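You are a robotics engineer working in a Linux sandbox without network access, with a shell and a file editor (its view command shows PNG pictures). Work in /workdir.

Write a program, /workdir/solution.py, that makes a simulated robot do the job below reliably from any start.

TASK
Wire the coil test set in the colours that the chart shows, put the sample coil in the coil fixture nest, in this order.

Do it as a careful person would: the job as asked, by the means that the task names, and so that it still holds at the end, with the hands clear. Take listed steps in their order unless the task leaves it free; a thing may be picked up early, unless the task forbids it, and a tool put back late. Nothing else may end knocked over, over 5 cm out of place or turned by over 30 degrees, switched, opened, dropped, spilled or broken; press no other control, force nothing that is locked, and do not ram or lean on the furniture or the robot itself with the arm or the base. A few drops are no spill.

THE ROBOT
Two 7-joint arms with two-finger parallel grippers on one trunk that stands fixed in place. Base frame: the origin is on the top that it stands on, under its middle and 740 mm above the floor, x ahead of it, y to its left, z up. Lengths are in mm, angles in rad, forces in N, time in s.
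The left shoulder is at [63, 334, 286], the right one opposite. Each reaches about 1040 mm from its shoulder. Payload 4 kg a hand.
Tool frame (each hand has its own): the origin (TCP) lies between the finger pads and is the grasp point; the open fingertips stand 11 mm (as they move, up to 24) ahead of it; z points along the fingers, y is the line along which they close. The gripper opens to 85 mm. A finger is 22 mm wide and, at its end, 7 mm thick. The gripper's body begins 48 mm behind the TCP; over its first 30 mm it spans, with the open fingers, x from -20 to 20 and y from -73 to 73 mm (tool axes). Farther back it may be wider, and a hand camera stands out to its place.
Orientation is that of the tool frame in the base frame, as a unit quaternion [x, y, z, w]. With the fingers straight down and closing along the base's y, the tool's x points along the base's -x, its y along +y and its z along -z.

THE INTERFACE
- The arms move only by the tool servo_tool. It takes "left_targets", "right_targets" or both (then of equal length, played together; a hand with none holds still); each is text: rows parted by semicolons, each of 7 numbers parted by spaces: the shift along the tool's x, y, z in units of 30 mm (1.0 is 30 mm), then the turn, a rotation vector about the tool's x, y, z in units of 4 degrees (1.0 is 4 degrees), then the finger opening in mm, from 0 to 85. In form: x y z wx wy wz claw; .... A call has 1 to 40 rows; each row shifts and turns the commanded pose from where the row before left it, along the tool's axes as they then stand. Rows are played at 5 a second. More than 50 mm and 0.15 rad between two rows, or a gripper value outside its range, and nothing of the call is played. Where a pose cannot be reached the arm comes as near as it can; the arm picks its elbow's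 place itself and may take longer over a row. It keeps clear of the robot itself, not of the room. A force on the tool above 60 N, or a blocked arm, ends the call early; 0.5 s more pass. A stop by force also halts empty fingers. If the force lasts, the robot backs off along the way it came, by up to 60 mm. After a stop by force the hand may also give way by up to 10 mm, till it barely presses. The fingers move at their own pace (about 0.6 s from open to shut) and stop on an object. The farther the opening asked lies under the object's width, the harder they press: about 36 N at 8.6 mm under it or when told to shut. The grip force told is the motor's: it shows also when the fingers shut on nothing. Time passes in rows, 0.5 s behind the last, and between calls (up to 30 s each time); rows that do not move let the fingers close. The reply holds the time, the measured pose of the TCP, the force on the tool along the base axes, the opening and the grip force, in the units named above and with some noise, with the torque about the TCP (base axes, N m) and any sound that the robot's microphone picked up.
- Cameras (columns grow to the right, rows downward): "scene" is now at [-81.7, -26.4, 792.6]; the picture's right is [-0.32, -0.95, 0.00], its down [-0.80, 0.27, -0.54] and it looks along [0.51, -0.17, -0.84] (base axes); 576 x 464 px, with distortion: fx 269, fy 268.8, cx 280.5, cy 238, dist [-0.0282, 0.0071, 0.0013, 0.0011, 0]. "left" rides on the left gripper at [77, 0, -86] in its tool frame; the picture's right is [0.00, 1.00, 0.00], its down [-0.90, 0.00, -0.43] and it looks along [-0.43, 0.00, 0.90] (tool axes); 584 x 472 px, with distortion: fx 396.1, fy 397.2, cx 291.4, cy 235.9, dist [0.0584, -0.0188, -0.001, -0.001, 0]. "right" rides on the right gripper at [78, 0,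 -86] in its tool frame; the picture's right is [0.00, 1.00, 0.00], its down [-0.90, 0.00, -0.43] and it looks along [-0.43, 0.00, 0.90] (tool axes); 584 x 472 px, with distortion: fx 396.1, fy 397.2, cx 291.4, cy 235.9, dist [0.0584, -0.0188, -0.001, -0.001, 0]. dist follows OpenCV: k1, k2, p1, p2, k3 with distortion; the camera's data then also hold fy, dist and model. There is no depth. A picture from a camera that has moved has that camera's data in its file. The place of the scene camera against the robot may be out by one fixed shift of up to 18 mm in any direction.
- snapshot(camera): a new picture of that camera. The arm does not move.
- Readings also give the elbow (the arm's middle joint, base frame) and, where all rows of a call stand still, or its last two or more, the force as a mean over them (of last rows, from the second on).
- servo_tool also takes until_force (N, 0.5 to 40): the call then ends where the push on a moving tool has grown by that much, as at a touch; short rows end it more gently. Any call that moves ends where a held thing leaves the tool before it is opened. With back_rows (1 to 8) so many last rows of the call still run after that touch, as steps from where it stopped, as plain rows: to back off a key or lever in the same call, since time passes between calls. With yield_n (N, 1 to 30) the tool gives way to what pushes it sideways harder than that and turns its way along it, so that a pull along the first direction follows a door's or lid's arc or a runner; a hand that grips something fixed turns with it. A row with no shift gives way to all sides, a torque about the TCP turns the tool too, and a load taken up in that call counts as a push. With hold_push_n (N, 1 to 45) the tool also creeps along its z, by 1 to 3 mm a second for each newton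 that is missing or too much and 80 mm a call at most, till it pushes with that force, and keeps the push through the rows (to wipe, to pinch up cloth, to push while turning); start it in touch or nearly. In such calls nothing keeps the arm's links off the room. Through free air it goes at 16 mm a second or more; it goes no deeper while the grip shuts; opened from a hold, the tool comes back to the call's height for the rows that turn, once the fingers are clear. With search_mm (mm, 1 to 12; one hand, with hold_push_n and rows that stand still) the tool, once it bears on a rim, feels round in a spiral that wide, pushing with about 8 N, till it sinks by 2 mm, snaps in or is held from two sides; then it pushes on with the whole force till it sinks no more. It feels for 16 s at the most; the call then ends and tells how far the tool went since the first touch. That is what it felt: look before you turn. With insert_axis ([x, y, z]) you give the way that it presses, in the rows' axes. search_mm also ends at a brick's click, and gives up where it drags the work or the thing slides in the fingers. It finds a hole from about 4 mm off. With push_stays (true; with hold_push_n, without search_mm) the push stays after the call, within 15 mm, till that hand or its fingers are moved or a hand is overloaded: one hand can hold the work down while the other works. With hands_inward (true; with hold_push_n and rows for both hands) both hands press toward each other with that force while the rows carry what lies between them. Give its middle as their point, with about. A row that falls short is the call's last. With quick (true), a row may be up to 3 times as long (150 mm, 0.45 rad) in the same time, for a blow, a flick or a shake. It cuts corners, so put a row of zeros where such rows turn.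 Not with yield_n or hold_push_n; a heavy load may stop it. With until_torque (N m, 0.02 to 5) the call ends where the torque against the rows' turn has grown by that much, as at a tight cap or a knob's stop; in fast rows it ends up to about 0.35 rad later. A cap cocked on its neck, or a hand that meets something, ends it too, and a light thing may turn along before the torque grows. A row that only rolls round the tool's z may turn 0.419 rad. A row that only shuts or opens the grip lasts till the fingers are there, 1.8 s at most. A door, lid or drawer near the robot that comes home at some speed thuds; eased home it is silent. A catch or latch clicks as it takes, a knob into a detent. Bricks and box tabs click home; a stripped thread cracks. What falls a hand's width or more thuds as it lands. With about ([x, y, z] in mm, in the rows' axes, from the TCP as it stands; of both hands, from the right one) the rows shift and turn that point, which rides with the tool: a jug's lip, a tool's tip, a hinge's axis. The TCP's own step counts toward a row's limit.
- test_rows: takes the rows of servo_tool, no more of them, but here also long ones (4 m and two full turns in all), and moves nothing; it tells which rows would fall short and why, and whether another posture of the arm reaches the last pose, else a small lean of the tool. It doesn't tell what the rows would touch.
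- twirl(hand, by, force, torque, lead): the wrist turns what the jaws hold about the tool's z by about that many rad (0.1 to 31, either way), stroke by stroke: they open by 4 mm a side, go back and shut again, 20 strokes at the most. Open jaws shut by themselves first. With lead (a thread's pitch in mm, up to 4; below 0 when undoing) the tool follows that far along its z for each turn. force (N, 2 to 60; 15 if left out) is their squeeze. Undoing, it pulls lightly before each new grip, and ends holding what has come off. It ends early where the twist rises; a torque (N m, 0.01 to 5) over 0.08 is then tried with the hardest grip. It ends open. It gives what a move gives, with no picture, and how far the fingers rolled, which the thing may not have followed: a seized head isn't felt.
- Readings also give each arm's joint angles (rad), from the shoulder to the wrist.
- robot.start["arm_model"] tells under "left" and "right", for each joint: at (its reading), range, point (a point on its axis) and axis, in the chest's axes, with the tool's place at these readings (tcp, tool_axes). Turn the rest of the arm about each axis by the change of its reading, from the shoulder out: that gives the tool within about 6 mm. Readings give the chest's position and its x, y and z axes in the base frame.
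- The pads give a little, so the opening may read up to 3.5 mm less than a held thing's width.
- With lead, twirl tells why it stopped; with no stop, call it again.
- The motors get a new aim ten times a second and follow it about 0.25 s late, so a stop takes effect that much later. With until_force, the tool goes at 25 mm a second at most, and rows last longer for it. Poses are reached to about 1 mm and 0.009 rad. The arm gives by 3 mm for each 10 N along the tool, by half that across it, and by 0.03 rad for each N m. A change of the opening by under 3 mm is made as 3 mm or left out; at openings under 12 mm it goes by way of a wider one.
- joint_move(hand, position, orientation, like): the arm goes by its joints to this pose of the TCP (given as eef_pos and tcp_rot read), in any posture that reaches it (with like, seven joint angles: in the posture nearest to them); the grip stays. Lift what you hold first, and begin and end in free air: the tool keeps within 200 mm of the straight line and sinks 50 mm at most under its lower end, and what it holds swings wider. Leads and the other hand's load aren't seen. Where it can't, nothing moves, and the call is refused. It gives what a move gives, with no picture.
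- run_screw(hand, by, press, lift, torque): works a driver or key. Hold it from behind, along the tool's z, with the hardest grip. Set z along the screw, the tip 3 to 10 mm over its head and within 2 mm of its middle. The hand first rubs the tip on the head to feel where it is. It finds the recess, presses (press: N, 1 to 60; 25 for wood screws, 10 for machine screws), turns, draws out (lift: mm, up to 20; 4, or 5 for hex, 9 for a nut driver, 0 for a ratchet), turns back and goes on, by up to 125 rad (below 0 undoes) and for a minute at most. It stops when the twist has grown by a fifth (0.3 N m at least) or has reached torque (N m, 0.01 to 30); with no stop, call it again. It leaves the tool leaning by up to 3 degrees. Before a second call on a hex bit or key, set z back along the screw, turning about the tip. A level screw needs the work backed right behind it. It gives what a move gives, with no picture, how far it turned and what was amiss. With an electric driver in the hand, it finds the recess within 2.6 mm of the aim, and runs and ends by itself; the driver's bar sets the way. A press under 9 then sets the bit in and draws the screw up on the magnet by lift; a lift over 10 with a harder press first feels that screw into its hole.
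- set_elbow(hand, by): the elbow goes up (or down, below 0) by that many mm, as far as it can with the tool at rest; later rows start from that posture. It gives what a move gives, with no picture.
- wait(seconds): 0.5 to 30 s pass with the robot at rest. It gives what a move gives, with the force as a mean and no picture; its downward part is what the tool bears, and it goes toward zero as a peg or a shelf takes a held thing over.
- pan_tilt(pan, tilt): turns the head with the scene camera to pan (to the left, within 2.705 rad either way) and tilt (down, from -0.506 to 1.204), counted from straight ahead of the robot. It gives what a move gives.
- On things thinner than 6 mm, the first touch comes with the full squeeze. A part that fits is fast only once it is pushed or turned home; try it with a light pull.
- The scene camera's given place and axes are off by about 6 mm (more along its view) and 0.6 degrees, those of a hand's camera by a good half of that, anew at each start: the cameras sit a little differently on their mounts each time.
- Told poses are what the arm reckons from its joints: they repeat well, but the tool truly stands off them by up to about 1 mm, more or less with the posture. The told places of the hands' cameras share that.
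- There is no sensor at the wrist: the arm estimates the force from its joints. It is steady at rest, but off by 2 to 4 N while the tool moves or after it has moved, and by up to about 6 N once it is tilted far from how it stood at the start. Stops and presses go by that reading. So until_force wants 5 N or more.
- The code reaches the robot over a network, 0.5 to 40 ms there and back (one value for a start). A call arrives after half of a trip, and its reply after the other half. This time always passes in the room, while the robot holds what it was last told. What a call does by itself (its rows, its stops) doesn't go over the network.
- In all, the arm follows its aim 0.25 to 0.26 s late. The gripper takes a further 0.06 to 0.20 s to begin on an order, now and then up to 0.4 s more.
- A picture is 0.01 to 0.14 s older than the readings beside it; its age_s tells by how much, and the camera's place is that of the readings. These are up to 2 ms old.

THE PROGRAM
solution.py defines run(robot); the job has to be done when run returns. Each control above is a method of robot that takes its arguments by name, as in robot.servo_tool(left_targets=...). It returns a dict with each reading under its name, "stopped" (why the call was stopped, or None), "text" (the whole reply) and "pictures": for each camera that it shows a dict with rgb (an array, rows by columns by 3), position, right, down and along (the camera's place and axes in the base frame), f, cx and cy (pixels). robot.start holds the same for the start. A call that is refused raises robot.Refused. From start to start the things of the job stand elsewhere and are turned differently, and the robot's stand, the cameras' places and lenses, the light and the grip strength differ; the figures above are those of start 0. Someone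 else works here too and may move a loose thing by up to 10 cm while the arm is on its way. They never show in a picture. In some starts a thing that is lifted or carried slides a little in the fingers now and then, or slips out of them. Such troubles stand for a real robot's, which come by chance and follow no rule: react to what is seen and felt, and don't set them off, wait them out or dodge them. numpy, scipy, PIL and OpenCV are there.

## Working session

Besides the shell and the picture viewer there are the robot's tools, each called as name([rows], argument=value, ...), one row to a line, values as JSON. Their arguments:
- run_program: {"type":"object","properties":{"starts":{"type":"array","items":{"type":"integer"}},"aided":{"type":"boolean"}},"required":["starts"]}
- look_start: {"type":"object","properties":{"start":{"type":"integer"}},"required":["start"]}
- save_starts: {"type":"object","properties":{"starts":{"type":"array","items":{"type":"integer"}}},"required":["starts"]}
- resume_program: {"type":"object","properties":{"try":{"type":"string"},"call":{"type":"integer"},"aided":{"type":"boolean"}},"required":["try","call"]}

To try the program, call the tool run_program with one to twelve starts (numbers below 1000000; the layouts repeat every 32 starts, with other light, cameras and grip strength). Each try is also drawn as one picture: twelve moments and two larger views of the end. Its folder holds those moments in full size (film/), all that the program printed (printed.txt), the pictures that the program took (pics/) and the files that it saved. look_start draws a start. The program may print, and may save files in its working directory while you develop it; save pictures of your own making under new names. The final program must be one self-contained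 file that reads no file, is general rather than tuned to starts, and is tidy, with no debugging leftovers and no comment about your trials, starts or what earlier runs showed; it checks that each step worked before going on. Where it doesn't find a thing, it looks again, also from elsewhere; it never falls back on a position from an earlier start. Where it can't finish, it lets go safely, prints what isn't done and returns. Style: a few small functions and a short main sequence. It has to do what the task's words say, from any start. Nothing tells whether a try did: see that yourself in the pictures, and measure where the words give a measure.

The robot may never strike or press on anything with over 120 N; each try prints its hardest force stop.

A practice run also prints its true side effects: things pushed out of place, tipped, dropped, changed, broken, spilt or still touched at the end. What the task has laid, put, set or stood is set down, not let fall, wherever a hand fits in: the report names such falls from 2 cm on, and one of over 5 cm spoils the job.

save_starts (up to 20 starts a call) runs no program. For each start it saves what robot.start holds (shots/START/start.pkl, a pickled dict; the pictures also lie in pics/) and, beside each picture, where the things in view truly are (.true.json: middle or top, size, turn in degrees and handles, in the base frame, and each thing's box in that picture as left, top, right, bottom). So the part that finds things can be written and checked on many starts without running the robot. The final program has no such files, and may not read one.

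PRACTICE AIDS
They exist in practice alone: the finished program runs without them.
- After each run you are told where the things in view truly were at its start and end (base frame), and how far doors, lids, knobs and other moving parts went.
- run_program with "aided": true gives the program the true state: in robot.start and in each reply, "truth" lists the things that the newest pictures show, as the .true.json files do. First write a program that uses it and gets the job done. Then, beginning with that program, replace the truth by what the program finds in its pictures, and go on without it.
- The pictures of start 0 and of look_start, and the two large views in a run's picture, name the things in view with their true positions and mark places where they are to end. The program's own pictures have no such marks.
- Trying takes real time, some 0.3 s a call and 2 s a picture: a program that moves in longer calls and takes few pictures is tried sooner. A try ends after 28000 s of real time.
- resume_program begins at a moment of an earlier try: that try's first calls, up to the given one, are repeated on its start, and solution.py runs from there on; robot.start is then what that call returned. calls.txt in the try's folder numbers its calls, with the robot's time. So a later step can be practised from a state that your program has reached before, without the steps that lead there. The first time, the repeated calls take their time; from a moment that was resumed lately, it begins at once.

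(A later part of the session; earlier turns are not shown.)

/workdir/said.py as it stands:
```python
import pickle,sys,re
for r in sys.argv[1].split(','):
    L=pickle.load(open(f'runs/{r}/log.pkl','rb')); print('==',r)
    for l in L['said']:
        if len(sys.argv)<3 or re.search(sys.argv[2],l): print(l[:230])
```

run_program(starts=[123,124,126,100,98,116,118,106,111,112,122,119], aided=true)

```text
start 123: the program ran to its end; ended at 1324 s after 442 calls; force stops 0; side effects: none; picture: runs/022_start123/film.png
truly, at the start (base frame, mm): red lead middle [478.0, -334.0, 2.0]; red plug middle [211.0, -339.0, 7.0], turned 91.0 degrees; red plug middle [745.0, -329.0, 7.0], turned -89.0 degrees; black lead middle [530.0, -292.0, 2.0]; black plug middle [263.0, -289.0, 7.0], turned 89.0 degrees; black plug middle [797.0, -296.0, 7.0], turned -91.0 degrees; yellow lead middle [348.0, -148.0, 2.0]; yellow plug middle [81.0, -157.0, 7.0], turned 92.0 degrees; yellow plug middle [615.0, -139.0, 7.0], turned -88.0 degrees; green lead middle [550.0, -228.0, 2.0]; green plug middle [284.0, -201.0, 7.0], turned 84.0 degrees; green plug middle [815.0, -256.0, 7.0], turned -96.0 degrees; blue lead middle [434.0, -180.0, 2.0]; blue plug middle [167.0, -168.0, 7.0], turned 87.0 degrees; blue plug middle [701.0, -193.0, 7.0], turned -93.0 degrees; sample coil middle [834.0, -191.0, 21.0], turned -67.0 degrees
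truly, at the end (base frame, mm): red lead middle [250.0, -254.0, 13.0]; red plug middle [205.0, -113.0, 30.0], turned 0.0 degrees; red plug middle [315.0, -113.0, 30.0], turned 172.0 degrees; black lead middle [306.0, -234.0, 13.0]; black plug middle [461.0, -113.0, 30.0], turned 0.0 degrees; black plug middle [155.0, -114.0, 30.0], turned 0.0 degrees; yellow lead middle [435.0, -252.0, 11.0]; yellow plug middle [507.0, -113.0, 30.0], turned 0.0 degrees; yellow plug middle [365.0, -113.0, 30.0], turned 0.0 degrees; green lead middle [617.0, -251.0, 11.0]; green plug middle [553.0, -113.0, 30.0], turned 0.0 degrees; blue lead middle [665.0, -252.0, 12.0]; blue plug middle [599.0, -113.0, 30.0], turned -54.0 degrees; blue plug middle [745.0, -113.0, 30.0], turned 0.0 degrees; sample coil middle [529.0, -45.0, 83.0], turned -91.0 degrees; coil fixture nest top [530.0, -45.0, 62.0], turned 0.0 degrees
The test set is wired and the coil is in its nest.

start 124: the program ran to its end; ended at 1867 s after 589 calls; force stops 0; side effects: none; picture: runs/022_start124/film.png
truly, at the start (base frame, mm): red lead middle [572.0, -311.0, 2.0]; red plug middle [308.0, -344.0, 7.0], turned 96.0 degrees; red plug middle [835.0, -280.0, 7.0], turned -93.0 degrees; black lead middle [438.0, -290.0, 3.0]; black plug middle [172.0, -282.0, 7.0], turned 87.0 degrees; black plug middle [691.0, -348.0, 7.0], turned -122.0 degrees; yellow lead middle [455.0, -249.0, 2.0]; yellow plug middle [188.0, -248.0, 7.0], turned 90.0 degrees; yellow plug middle [722.0, -249.0, 7.0], turned -90.0 degrees; green lead middle [530.0, -220.0, 2.0]; green plug middle [263.0, -222.0, 7.0], turned 90.0 degrees; green plug middle [797.0, -218.0, 7.0], turned -90.0 degrees; blue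 lead middle [390.0, -163.0, 2.0]; blue plug middle [124.0, -179.0, 7.0], turned 93.0 degrees; blue plug middle [657.0, -148.0, 7.0], turned -87.0 degrees; sample coil middle [884.0, -223.0, 21.0], turned 115.0 degrees
truly, at the end (base frame, mm): red lead middle [286.0, -249.0, 11.0]; red plug middle [205.0, -114.0, 30.0], turned 0.0 degrees; red plug middle [315.0, -113.0, 30.0], turned 0.0 degrees; black lead middle [313.0, -231.0, 12.0]; black plug middle [155.0, -113.0, 30.0], turned -180.0 degrees; black plug middle [461.0, -113.0, 30.0], turned 0.0 degrees; yellow lead middle [432.0, -253.0, 12.0]; yellow plug middle [365.0, -113.0, 30.0], turned 0.0 degrees; yellow plug middle [507.0, -113.0, 30.0], turned 0.0 degrees; green lead middle [627.0, -254.0, 14.0]; green plug middle [553.0, -113.0, 30.0], turned 0.0 degrees; green plug middle [695.0, -113.0, 30.0], turned 0.0 degrees; blue lead middle [605.0, -190.0, 11.0]; blue plug middle [599.0, -113.0, 30.0], turned -57.0 degrees; blue plug middle [745.0, -113.0, 30.0], turned 0.0 degrees; sample coil middle [530.0, -44.0, 83.0], turned 88.0 degrees
The test set is wired and the coil is in its nest.

start 126: the program ran to its end; ended at 1647 s after 546 calls; force stops 0; side effects: none; picture: runs/022_start126/film.png
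truly, at the start (base frame, mm): red lead middle [634.0, 199.0, 4.0]; red plug middle [891.0, 269.0, 7.0], turned -82.0 degrees; red plug middle [381.0, 112.0, 7.0], turned 111.0 degrees; black lead middle [472.0, 312.0, 2.0]; black plug middle [738.0, 301.0, 7.0], turned -92.0 degrees; black plug middle [205.0, 324.0, 7.0], turned 88.0 degrees; yellow lead middle [451.0, 146.0, 2.0]; yellow plug middle [718.0, 158.0, 7.0], turned -88.0 degrees; yellow plug middle [184.0, 135.0, 7.0], turned 92.0 degrees; green lead middle [507.0, 221.0, 3.0]; green plug middle [771.0, 202.0, 7.0], turned -105.0 degrees; green plug middle [240.0, 215.0, 7.0], turned 92.0 degrees; blue lead middle [532.0, 168.0, 2.0]; blue plug middle [798.0, 186.0, 7.0], turned -88.0 degrees; blue plug middle [266.0, 157.0, 7.0], turned 95.0 degrees; sample coil middle [175.0, 266.0, 21.0], turned -129.0 degrees
truly, at the end (base frame, mm): red lead middle [732.0, 252.0, 10.0]; red plug middle [795.0, 113.0, 30.0], turned 180.0 degrees; red plug middle [685.0, 113.0, 30.0], turned -180.0 degrees; black lead middle [698.0, 233.0, 14.0]; black plug middle [539.0, 113.0, 31.0], turned -180.0 degrees; black plug middle [845.0, 113.0, 30.0], turned -180.0 degrees; yellow lead middle [566.0, 252.0, 11.0]; yellow plug middle [635.0, 113.0, 30.0], turned 180.0 degrees; yellow plug middle [493.0, 113.0, 30.0], turned -180.0 degrees; green lead middle [373.0, 251.0, 17.0]; green plug middle [447.0, 113.0, 30.0], turned 180.0 degrees; green plug middle [305.0, 113.0, 30.0], turned -180.0 degrees; blue lead middle [315.0, 250.0, 13.0]; blue plug middle [401.0, 113.0, 30.0], turned 67.0 degrees; blue plug middle [255.0, 113.0, 30.0], turned -180.0 degrees; sample coil middle [138.0, 303.0, 18.0], turned -112.0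 degrees
Not done: the coil isn't in its nest

start 100: the program ran to its end; ended at 2020 s after 629 calls; force stops 0; side effects: none; picture: runs/022_start100/film.png
truly, at the start (base frame, mm): red lead middle [645.0, 296.0, 2.0]; red plug middle [912.0, 285.0, 7.0], turned -93.0 degrees; red plug middle [379.0, 308.0, 7.0], turned 87.0 degrees; black lead middle [415.0, 161.0, 3.0]; black plug middle [678.0, 124.0, 7.0], turned -95.0 degrees; black plug middle [152.0, 166.0, 7.0], turned 97.0 degrees; yellow lead middle [603.0, 147.0, 3.0]; yellow plug middle [869.0, 158.0, 7.0], turned -88.0 degrees; yellow plug middle [337.0, 127.0, 7.0], turned 94.0 degrees; green lead middle [541.0, 243.0, 2.0]; green plug middle [808.0, 257.0, 7.0], turned -87.0 degrees; green plug middle [275.0, 230.0, 7.0], turned 93.0 degrees; blue lead middle [433.0, 150.0, 2.0]; blue plug middle [699.0, 168.0, 7.0], turned -86.0 degrees; blue plug middle [168.0, 128.0, 7.0], turned 94.0 degrees; sample coil middle [98.0, -4.0, 21.0], turned -117.0 degrees
truly, at the end (base frame, mm): red lead middle [742.0, 254.0, 13.0]; red plug middle [685.0, 113.0, 31.0], turned -180.0 degrees; black lead middle [682.0, 232.0, 12.0]; black plug middle [845.0, 113.0, 30.0], turned 179.0 degrees; black plug middle [539.0, 113.0, 30.0], turned 180.0 degrees; yellow lead middle [547.0, 252.0, 12.0]; yellow plug middle [635.0, 113.0, 30.0], turned 180.0 degrees; yellow plug middle [493.0, 114.0, 30.0], turned -180.0 degrees; green lead middle [371.0, 252.0, 14.0]; green plug middle [305.0, 113.0, 30.0], turned -180.0 degrees; green plug middle [447.0, 113.0, 30.0], turned 180.0 degrees; blue lead middle [343.0, 231.0, 10.0]; blue plug middle [401.0, 113.0, 30.0], turned -180.0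 degrees; blue plug middle [255.0, 113.0, 30.0], turned 180.0 degrees; sample coil middle [470.0, 46.0, 83.0], turned -88.0 degrees; coil fixture nest top [470.0, 45.0, 62.0], turned -180.0 degrees
The test set is wired and the coil is in its nest.

start 98: the program ran to its end; ended at 1805 s after 586 calls; force stops 0; side effects: none; picture: runs/022_start98/film.png
truly, at the start (base frame, mm): red lead middle [495.0, -336.0, 2.0]; red plug middle [229.0, -353.0, 7.0], turned 94.0 degrees; red plug middle [762.0, -320.0, 7.0], turned -87.0 degrees; black lead middle [548.0, -186.0, 3.0]; black plug middle [282.0, -199.0, 7.0], turned 91.0 degrees; black plug middle [814.0, -167.0, 7.0], turned -87.0 degrees; yellow lead middle [545.0, -257.0, 2.0]; yellow plug middle [278.0, -268.0, 7.0], turned 92.0 degrees; yellow plug middle [812.0, -247.0, 7.0], turned -88.0 degrees; green lead middle [514.0, -128.0, 2.0]; green plug middle [248.0, -122.0, 7.0], turned 89.0 degrees; green plug middle [781.0, -134.0, 7.0], turned -91.0 degrees; blue lead middle [428.0, -187.0, 4.0]; blue plug middle [161.0, -192.0, 7.0], turned 91.0 degrees; blue plug middle [692.0, -206.0, 7.0], turned -103.0 degrees; sample coil middle [1000.0, -73.0, 21.0], turned 154.0 degrees
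truly, at the end (base frame, mm): red lead middle [294.0, -203.0, 18.0]; red plug middle [315.0, -113.0, 30.0], turned -7.0 degrees; red plug middle [205.0, -113.0, 30.0], turned -180.0 degrees; black lead middle [303.0, -231.0, 11.0]; black plug middle [461.0, -113.0, 30.0], turned 0.0 degrees; black plug middle [155.0, -113.0, 30.0], turned 0.0 degrees; yellow lead middle [437.0, -252.0, 10.0]; yellow plug middle [507.0, -113.0, 30.0], turned 0.0 degrees; yellow plug middle [365.0, -113.0, 30.0], turned 0.0 degrees; green lead middle [624.0, -252.0, 11.0]; green plug middle [695.0, -113.0, 30.0], turned 0.0 degrees; green plug middle [553.0, -113.0, 30.0], turned 0.0 degrees; blue lead middle [666.0, -252.0, 12.0]; blue plug middle [745.0, -113.0, 30.0], turned 0.0 degrees; blue plug middle [599.0, -113.0, 30.0], turned 0.0 degrees; sample coil middle [530.0, -45.0, 83.0], turned -179.0 degrees
The test set is wired and the coil is in its nest.

start 116: the program ran to its end; ended at 1375 s after 464 calls; force stops 0; side effects: none; picture: runs/022_start116/film.png
truly, at the start (base frame, mm): red lead middle [576.0, -238.0, 3.0]; red plug middle [321.0, -161.0, 7.0], turned 77.0 degrees; red plug middle [834.0, -297.0, 7.0], turned -91.0 degrees; black lead middle [380.0, -237.0, 2.0]; black plug middle [116.0, -253.0, 7.0], turned 92.0 degrees; black plug middle [642.0, -208.0, 7.0], turned -95.0 degrees; yellow lead middle [493.0, -307.0, 2.0]; yellow plug middle [226.0, -308.0, 7.0], turned 90.0 degrees; yellow plug middle [760.0, -306.0, 7.0], turned -90.0 degrees; green lead middle [494.0, -269.0, 3.0]; green plug middle [227.0, -260.0, 7.0], turned 89.0 degrees; green plug middle [760.0, -262.0, 7.0], turned -88.0 degrees; blue lead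 middle [512.0, -198.0, 2.0]; blue plug middle [246.0, -212.0, 7.0], turned 91.0 degrees; blue plug middle [779.0, -184.0, 7.0], turned -87.0 degrees; sample coil middle [855.0, -91.0, 21.0], turned 33.0 degrees
truly, at the end (base frame, mm): red lead middle [274.0, -300.0, 10.0]; red plug middle [315.0, -163.0, 30.0], turned 0.0 degrees; red plug middle [205.0, -163.0, 30.0], turned 0.0 degrees; black lead middle [299.0, -282.0, 13.0]; black plug middle [461.0, -163.0, 30.0], turned 0.0 degrees; black plug middle [155.0, -163.0, 30.0], turned 0.0 degrees; yellow lead middle [443.0, -302.0, 11.0]; yellow plug middle [507.0, -163.0, 30.0], turned 0.0 degrees; yellow plug middle [365.0, -163.0, 30.0], turned 0.0 degrees; green lead middle [632.0, -302.0, 12.0]; green plug middle [553.0, -163.0, 30.0], turned 0.0 degrees; green plug middle [695.0, -163.0, 30.0], turned 0.0 degrees; blue lead middle [686.0, -282.0, 15.0]; blue plug middle [599.0, -163.0, 30.0], turned 0.0 degrees; sample coil middle [529.0, -96.0, 83.0], turned -4.0 degrees; coil fixture nest top [530.0, -95.0, 62.0], turned 0.0 degrees
The test set is wired and the coil is in its nest.

start 118: the program ran to its end; ended at 1213 s after 416 calls; force stops 0; side effects: none; picture: runs/022_start118/film.png
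truly, at the start (base frame, mm): red lead middle [549.0, -320.0, 2.0]; red plug middle [282.0, -339.0, 7.0], turned 94.0 degrees; red plug middle [815.0, -301.0, 7.0], turned -86.0 degrees; black lead middle [463.0, -285.0, 2.0]; black plug middle [196.0, -291.0, 7.0], turned 91.0 degrees; black plug middle [730.0, -280.0, 7.0], turned -89.0 degrees; yellow lead middle [466.0, -248.0, 2.0]; yellow plug middle [199.0, -253.0, 7.0], turned 91.0 degrees; green lead middle [392.0, -150.0, 2.0]; green plug middle [126.0, -159.0, 7.0], turned 92.0 degrees; green plug middle [659.0, -140.0, 7.0], turned -88.0 degrees; blue lead middle [516.0, -186.0, 2.0]; blue plug middle [249.0, -177.0, 7.0], turned 88.0 degrees; blue plug middle [783.0, -196.0, 7.0], turned -92.0 degrees; sample coil middle [859.0, -117.0, 21.0], turned -87.0 degrees; coil fixture nest top [530.0, -45.0, 62.0], turned 0.0 degrees
truly, at the end (base frame, mm): red lead middle [251.0, -253.0, 13.0]; red plug middle [315.0, -113.0, 30.0], turned 0.0 degrees; red plug middle [205.0, -113.0, 30.0], turned 0.0 degrees; black lead middle [309.0, -233.0, 13.0]; black plug middle [461.0, -113.0, 30.0], turned 0.0 degrees; black plug middle [155.0, -113.0, 30.0], turned 0.0 degrees; yellow lead middle [430.0, -252.0, 11.0]; yellow plug middle [507.0, -114.0, 30.0], turned 0.0 degrees; yellow plug middle [365.0, -113.0, 30.0], turned 0.0 degrees; green lead middle [617.0, -252.0, 14.0]; green plug middle [553.0, -113.0, 30.0], turned -19.0 degrees; green plug middle [695.0, -113.0, 30.0], turned 0.0 degrees; blue lead middle [664.0, -251.0, 12.0]; blue plug middle [599.0, -113.0, 30.0], turned 0.0 degrees; blue plug middle [745.0, -113.0, 30.0], turned 0.0 degrees; sample coil middle [530.0, -46.0, 83.0], turned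 -90.0 degrees
The test set is wired and the coil is in its nest.

start 106: the program ran to its end; ended at 1606 s after 540 calls; force stops 0; side effects: none; picture: runs/022_start106/film.png
truly, at the start (base frame, mm): red lead middle [371.0, -289.0, 3.0]; red plug middle [106.0, -265.0, 7.0], turned 85.0 degrees; red plug middle [634.0, -333.0, 7.0], turned -105.0 degrees; black lead middle [481.0, -307.0, 2.0]; black plug middle [214.0, -307.0, 7.0], turned 90.0 degrees; black plug middle [748.0, -307.0, 7.0], turned -90.0 degrees; yellow lead middle [555.0, -272.0, 2.0]; yellow plug middle [288.0, -266.0, 7.0], turned 89.0 degrees; yellow plug middle [822.0, -278.0, 7.0], turned -91.0 degrees; green lead middle [391.0, -158.0, 2.0]; green plug middle [125.0, -170.0, 7.0], turned 93.0 degrees; green plug middle [658.0, -147.0, 7.0], turned -87.0 degrees; blue lead middle [516.0, -174.0, 2.0]; blue plug middle [250.0, -200.0, 7.0], turned 95.0 degrees; blue plug middle [782.0, -149.0, 7.0], turned -85.0 degrees; sample coil middle [852.0, -224.0, 21.0], turned -165.0 degrees
truly, at the end (base frame, mm): red lead middle [251.0, -248.0, 14.0]; red plug middle [315.0, -113.0, 29.0], turned 180.0 degrees; red plug middle [205.0, -113.0, 30.0], turned 0.0 degrees; black lead middle [306.0, -234.0, 13.0]; black plug middle [155.0, -113.0, 30.0], turned 0.0 degrees; black plug middle [461.0, -113.0, 30.0], turned 14.0 degrees; yellow lead middle [446.0, -252.0, 10.0]; yellow plug middle [507.0, -113.0, 30.0], turned 0.0 degrees; yellow plug middle [365.0, -113.0, 30.0], turned 0.0 degrees; green lead middle [611.0, -250.0, 13.0]; green plug middle [553.0, -113.0, 30.0], turned -111.0 degrees; blue lead middle [646.0, -249.0, 17.0]; blue plug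 middle [599.0, -113.0, 30.0], turned -37.0 degrees; sample coil middle [531.0, -45.0, 83.0], turned -178.0 degrees; coil fixture nest top [530.0, -45.0, 62.0], turned 0.0 degrees; wiring chart middle [470.0, 219.0, 203.0], turned 0.0 degrees
The test set is wired and the coil is in its nest.

start 111: the program ran to its end; ended at 1272 s after 447 calls; force stops 0; side effects: none; picture: runs/022_start111/film.png
truly, at the start (base frame, mm): red lead middle [570.0, -307.0, 2.0]; red plug middle [305.0, -345.0, 7.0], turned 98.0 degrees; red plug middle [834.0, -266.0, 7.0], turned -81.0 degrees; black lead middle [396.0, -232.0, 3.0]; black plug middle [144.0, -169.0, 7.0], turned 95.0 degrees; black plug middle [650.0, -301.0, 10.0], turned -97.0 degrees; yellow lead middle [479.0, -300.0, 2.0]; yellow plug middle [215.0, -341.0, 7.0], turned 99.0 degrees; yellow plug middle [743.0, -260.0, 7.0], turned -83.0 degrees; green lead middle [373.0, -220.0, 3.0]; green plug middle [106.0, -230.0, 7.0], turned 91.0 degrees; green plug middle [639.0, -207.0, 7.0], turned -88.0 degrees; blue lead middle [352.0, -130.0, 2.0]; blue plug middle [85.0, -135.0, 7.0], turned 91.0 degrees; blue plug middle [619.0, -126.0, 7.0], turned -89.0 degrees; sample coil middle [835.0, -175.0, 21.0], turned -132.0 degrees
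truly, at the end (base frame, mm): red lead middle [254.0, -253.0, 12.0]; red plug middle [315.0, -113.0, 30.0], turned 0.0 degrees; red plug middle [205.0, -113.0, 30.0], turned 0.0 degrees; black lead middle [309.0, -232.0, 13.0]; black plug middle [461.0, -113.0, 30.0], turned 0.0 degrees; black plug middle [155.0, -113.0, 30.0], turned 0.0 degrees; yellow lead middle [432.0, -252.0, 13.0]; yellow plug middle [507.0, -113.0, 30.0], turned 0.0 degrees; yellow plug middle [365.0, -113.0, 30.0], turned 0.0 degrees; green lead middle [614.0, -252.0, 12.0]; green plug middle [553.0, -113.0, 30.0], turned 0.0 degrees; green plug middle [695.0, -113.0, 30.0], turned 0.0 degrees; blue lead middle [677.0, -250.0, 17.0]; blue plug middle [599.0, -113.0, 30.0], turned -66.0 degrees; blue plug middle [745.0, -113.0, 30.0], turned 167.0 degrees; sample coil middle [531.0, -45.0, 83.0], turned -180.0 degrees
The test set is wired and the coil is in its nest.

start 112: the program ran to its end; ended at 1544 s after 464 calls; force stops 0; side effects: none; picture: runs/022_start112/film.png
truly, at the start (base frame, mm): red lead middle [548.0, -349.0, 2.0]; red plug middle [281.0, -351.0, 7.0], turned 90.0 degrees; red plug middle [815.0, -347.0, 7.0], turned -90.0 degrees; black lead middle [394.0, -268.0, 2.0]; black plug middle [134.0, -238.0, 7.0], turned 94.0 degrees; black plug middle [654.0, -305.0, 7.0], turned -89.0 degrees; yellow lead middle [495.0, -257.0, 3.0]; yellow plug middle [230.0, -261.0, 7.0], turned 96.0 degrees; yellow plug middle [759.0, -284.0, 7.0], turned -92.0 degrees; green lead middle [553.0, -208.0, 2.0]; green plug middle [287.0, -222.0, 7.0], turned 91.0 degrees; green plug middle [820.0, -193.0, 7.0], turned -87.0 degrees; blue lead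 middle [601.0, -126.0, 2.0]; blue plug middle [336.0, -161.0, 7.0], turned 98.0 degrees; blue plug middle [865.0, -89.0, 7.0], turned -78.0 degrees; sample coil middle [857.0, -260.0, 21.0], turned 90.0 degrees
truly, at the end (base frame, mm): red lead middle [224.0, -236.0, 10.0]; red plug middle [205.0, -113.0, 30.0], turned 1.0 degrees; red plug middle [315.0, -113.0, 30.0], turned 0.0 degrees; black lead middle [266.0, -174.0, 24.0]; black plug middle [461.0, -113.0, 30.0], turned 161.0 degrees; black plug middle [155.0, -113.0, 30.0], turned 179.0 degrees; yellow lead middle [430.0, -251.0, 10.0]; yellow plug middle [507.0, -113.0, 30.0], turned 0.0 degrees; yellow plug middle [365.0, -113.0, 30.0], turned 0.0 degrees; green lead middle [613.0, -251.0, 12.0]; green plug middle [553.0, -113.0, 30.0], turned 0.0 degrees; green plug middle [695.0, -113.0, 30.0], turned 0.0 degrees; blue lead middle [666.0, -253.0, 13.0]; blue plug middle [599.0, -113.0, 30.0], turned 0.0 degrees; sample coil middle [529.0, -45.0, 83.0], turned 92.0 degrees; coil fixture nest top [530.0, -45.0, 62.0], turned 0.0 degrees
The test set is wired and the coil is in its nest.

start 122: the program ran to its end; ended at 1164 s after 398 calls; force stops 0; side effects: none; picture: runs/022_start122/film.png
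truly, at the start (base frame, mm): red lead middle [471.0, -332.0, 2.0]; red plug middle [204.0, -316.0, 7.0], turned 87.0 degrees; red plug middle [738.0, -348.0, 7.0], turned -93.0 degrees; black lead middle [429.0, -186.0, 6.0]; black plug middle [170.0, -183.0, 7.0], turned 10.0 degrees; black plug middle [689.0, -169.0, 7.0], turned 77.0 degrees; yellow lead middle [572.0, -288.0, 2.0]; yellow plug middle [306.0, -268.0, 7.0], turned 91.0 degrees; yellow plug middle [837.0, -320.0, 7.0], turned -97.0 degrees; green lead middle [537.0, -190.0, 3.0]; green plug middle [279.0, -254.0, 7.0], turned 101.0 degrees; green plug middle [796.0, -138.0, 7.0], turned -88.0 degrees; blue lead middle [518.0, -228.0, 5.0]; blue plug middle [289.0, -127.0, 7.0], turned 44.0 degrees; blue plug middle [732.0, -159.0, 7.0], turned -33.0 degrees; sample coil middle [880.0, -148.0, 21.0], turned 79.0 degrees
truly, at the end (base frame, mm): red lead middle [304.0, -255.0, 13.0]; red plug middle [255.0, -113.0, 30.0], turned 0.0 degrees; red plug middle [365.0, -114.0, 29.0], turned 0.0 degrees; black lead middle [353.0, -235.0, 14.0]; black plug middle [205.0, -113.0, 30.0], turned 0.0 degrees; black plug middle [511.0, -113.0, 30.0], turned 10.0 degrees; yellow lead middle [487.0, -253.0, 10.0]; yellow plug middle [415.0, -113.0, 30.0], turned 0.0 degrees; yellow plug middle [557.0, -113.0, 30.0], turned 0.0 degrees; green lead middle [687.0, -235.0, 29.0]; green plug middle [603.0, -113.0, 30.0], turned 48.0 degrees; blue lead middle [709.0, -251.0, 13.0]; blue plug middle [649.0, -113.0, 30.0], turned -42.0 degrees; blue plug middle [795.0, -114.0, 30.0], turned 0.0 degrees; sample coil middle [579.0, -45.0, 83.0], turned 92.0 degrees; coil fixture nest top [580.0, -45.0, 62.0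], turned 0.0 degrees
The test set is wired and the coil is in its nest.

start 119: the program ran to its end; ended at 1477 s after 462 calls; force stops 0; side effects: none; picture: runs/022_start119/film.png
truly, at the start (base frame, mm): red lead middle [413.0, -354.0, 2.0]; red plug middle [146.0, -355.0, 7.0], turned 90.0 degrees; red plug middle [680.0, -353.0, 7.0], turned -90.0 degrees; black lead middle [432.0, -311.0, 2.0]; black plug middle [165.0, -322.0, 7.0], turned 92.0 degrees; black plug middle [699.0, -301.0, 7.0], turned -88.0 degrees; yellow lead middle [542.0, -282.0, 2.0]; yellow plug middle [275.0, -271.0, 7.0], turned 88.0 degrees; yellow plug middle [809.0, -293.0, 7.0], turned -92.0 degrees; green lead middle [426.0, -230.0, 2.0]; green plug middle [159.0, -230.0, 7.0], turned 90.0 degrees; green plug middle [693.0, -230.0, 7.0], turned -90.0 degrees; blue lead middle [475.0, -179.0, 2.0]; blue plug middle [208.0, -186.0, 7.0], turned 92.0 degrees; blue plug middle [741.0, -172.0, 7.0], turned -88.0 degrees; sample coil middle [855.0, -225.0, 21.0], turned -14.0 degrees
truly, at the end (base frame, mm): red lead middle [250.0, -253.0, 14.0]; red plug middle [315.0, -113.0, 30.0], turned -160.0 degrees; red plug middle [205.0, -113.0, 30.0], turned 0.0 degrees; black lead middle [304.0, -234.0, 12.0]; black plug middle [155.0, -113.0, 30.0], turned 0.0 degrees; black plug middle [461.0, -113.0, 30.0], turned 0.0 degrees; yellow lead middle [443.0, -251.0, 10.0]; yellow plug middle [365.0, -113.0, 30.0], turned 0.0 degrees; yellow plug middle [507.0, -113.0, 30.0], turned 0.0 degrees; green lead middle [622.0, -253.0, 15.0]; green plug middle [553.0, -113.0, 30.0], turned 0.0 degrees; green plug middle [695.0, -113.0, 30.0], turned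 0.0 degrees; blue lead middle [674.0, -252.0, 12.0]; blue plug middle [599.0, -113.0, 30.0], turned 0.0 degrees; blue plug middle [745.0, -113.0, 30.0], turned 0.0 degrees; sample coil middle [529.0, -45.0, 83.0], turned 1.0 degrees
The test set is wired and the coil is in its nest.
```

```bash
cd /workdir; cp -r src src_022; cat > seq.py <<'E'
import pickle,glob,re,sys
from solution import *
for run in sorted(glob.glob('runs/%s_*'%sys.argv[1])):
    L=pickle.load(open(run+'/log.pkl','rb')); out=[]
    for l in L['said']:
        m=re.match(r'v(\d+) job (\d) (\S+)',l)
        if m: out.append('%s'%m[2]+('[R v%s]'%m[1] if 'RESTART' in l else '')); v=m[1]
        for key,c in (('threaded True','t'),('not seen','N'),('no grip','G'),('carried False','!'),('laid','L'),('caught','C'),('hoist','H'),('rake','K'),('unplugged','U'),(' again','A'),('press False','p')):
            if key in l and out: out[-1]+=c+(v if c in 'NG!LC' else '')
        m=re.match(r'v\d+ grasp .* cost (\S+)',l)
        if m and float(m[1])>3: out[-1]+='(%s)'%m[1]
        if re.match(r'v\d+ hang .* None',l): out[-1]+='nohang'
    print(run[9:],' '.join(out)[:200], '|', len(L['views']))
E
python3 seq.py 022; python3 said.py 022_start126 "coil |winding|lowered|placed|no grip" | grep -v survey | cut -c1-200 | sed 's/array//g'; for r in runs/022_*; do python3 said.py ${r#runs/} "winding|lowered" | tail -n +2 | sed 's/\[t.*//; s/v[0-9]* //' | tr '\n' ' ' | cut -c1-200; echo; done
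```

```text
start100 3A 5A 9A 9[R v37]UA 7[R v42]UA 9A 8A 6tA 0A 0[R v80]UA 4[R v90]UA 0A 1A 2tA | 135
start106 9A 7A 8A 8[R v29]UA 6[R v32]UA 8[R v35]UA 6A 3A 5tA 0A 4tA 1(4.6) 1tC68L68 1[R v73]HC73 2[R v76]HC76 1tA 2tA | 102
start111 0A 4A 8A 6tA 9[R v34]K 7[R v37]HC37 9[R v40]H 3A 5tA 9tA 7tA 1A 2tA | 91
start112 9A 7A 8A 6A 5A 3A 1A 1[R v49]UA 2[R v52]UA 1tA 0[R v60]H 4[R v63]H 0(4.6)tA 4tA | 89
start116 1A 2A 3A 5A 0A 0[R v39] 4[R v42] 0[R v45] 4[R v48] 4tA 9tA 9[R v61]UA 7[R v64]UA 9G67t 9tA 8tA 6tA | 100
start118 8A 6A 3A 5tA 0A 4tL39 4tA 9A 9[R v54]UA 7tA 1A 2tA | 85
start119 8A 8[R v19]UA 6A 9A 7A 3A 3[R v49]UA 5[R v52]UA 3A 0A 4tA 1A 2tA | 93
start122 9A 7A 8[R v24]H 8A 6A 5A 3A 0A 4tA 1A 2tA | 80
start123 3A 5A 9A 9[R v29]UA 7tA 8A 6A 0A 4tA 1A 1[R v62]UA 2tA | 83
start124 5 3(3.4)A 9A 7tA 8A 6A 1A 2tA 0[R v54]HC54 0L57 4[R v62]H 0[R v65]H 0tL68 0tL73 4[R v78]H 0G81t 0G86t 0[R v91]K 0(5.2)tA 4tA | 117
start126 3A 5A 1A 2A 8A 8[R v45]UA 6tA 9A 7tA 0A 4tA | 134
start98 9L17 8[R v24]K 8A 6A 9A 7A 3A 5tA 0A 4tL78 4tA 1A 1[R v95]UL95 2[R v100]H 1tA 2tA | 130
== 022_start126
v81 coil likeness [(0.77, ([ 283., -165.,    0.])), (0.57, ([ 286., -139.,   62.])), (0.88, ([ 283., -165.,    0.])), (0.54, ([ 284., -180.,   62.]))]
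v81 coil [ 283.8 -164.7    0. ] 51.00 (([ 0.6, -0.2, -0.8]), ([ 0.6,  0.3, -0.8]))
v84 coil likeness [(-0.03, ([ 305.3, -184.2,    0. ])), (-0.06, ([ 300.3, -156.2,   62. ])), (0.28, ([ 302.3, -197.2,    0. ])), (0.0, None)]
v84 placed False None
winding [291.1 273.5] [291.3 275. ] lowered [-0.2  0.2 -0.3]  

winding [0. 0.] [0. 0.] lowered [1.1 0.5 0.2]  

winding [0. 0.] [430.8 295.9] lowered [ 0.2 -0.1  0.7]  winding [0. 0.] [0. 0.] lowered [ 0.5 -0.4  0.7]  

winding [0. 0.] [0. 0.] lowered [0.6 0.5 0.6]  

winding [0. 0.] [0. 0.] lowered [-0.1 -0.7  0. ]  

winding [0. 0.] [0. 0.] lowered [ 0.7  0.4 -0.1]  

winding [0. 0.] [0. 0.] lowered [ 1.   0.8 -0.3]  

winding [0. 0.] [0. 0.] lowered [-0.5  0.5  0.3]  

winding [0. 0.] [0. 0.] lowered [ 0.3 -0.6  1.1]  

winding [0. 0.] [0. 0.] lowered [ 0.1  0.3 -0.6]  


winding [0. 0.] [0. 0.] lowered [ 0.3 -0.   0.3]  
```

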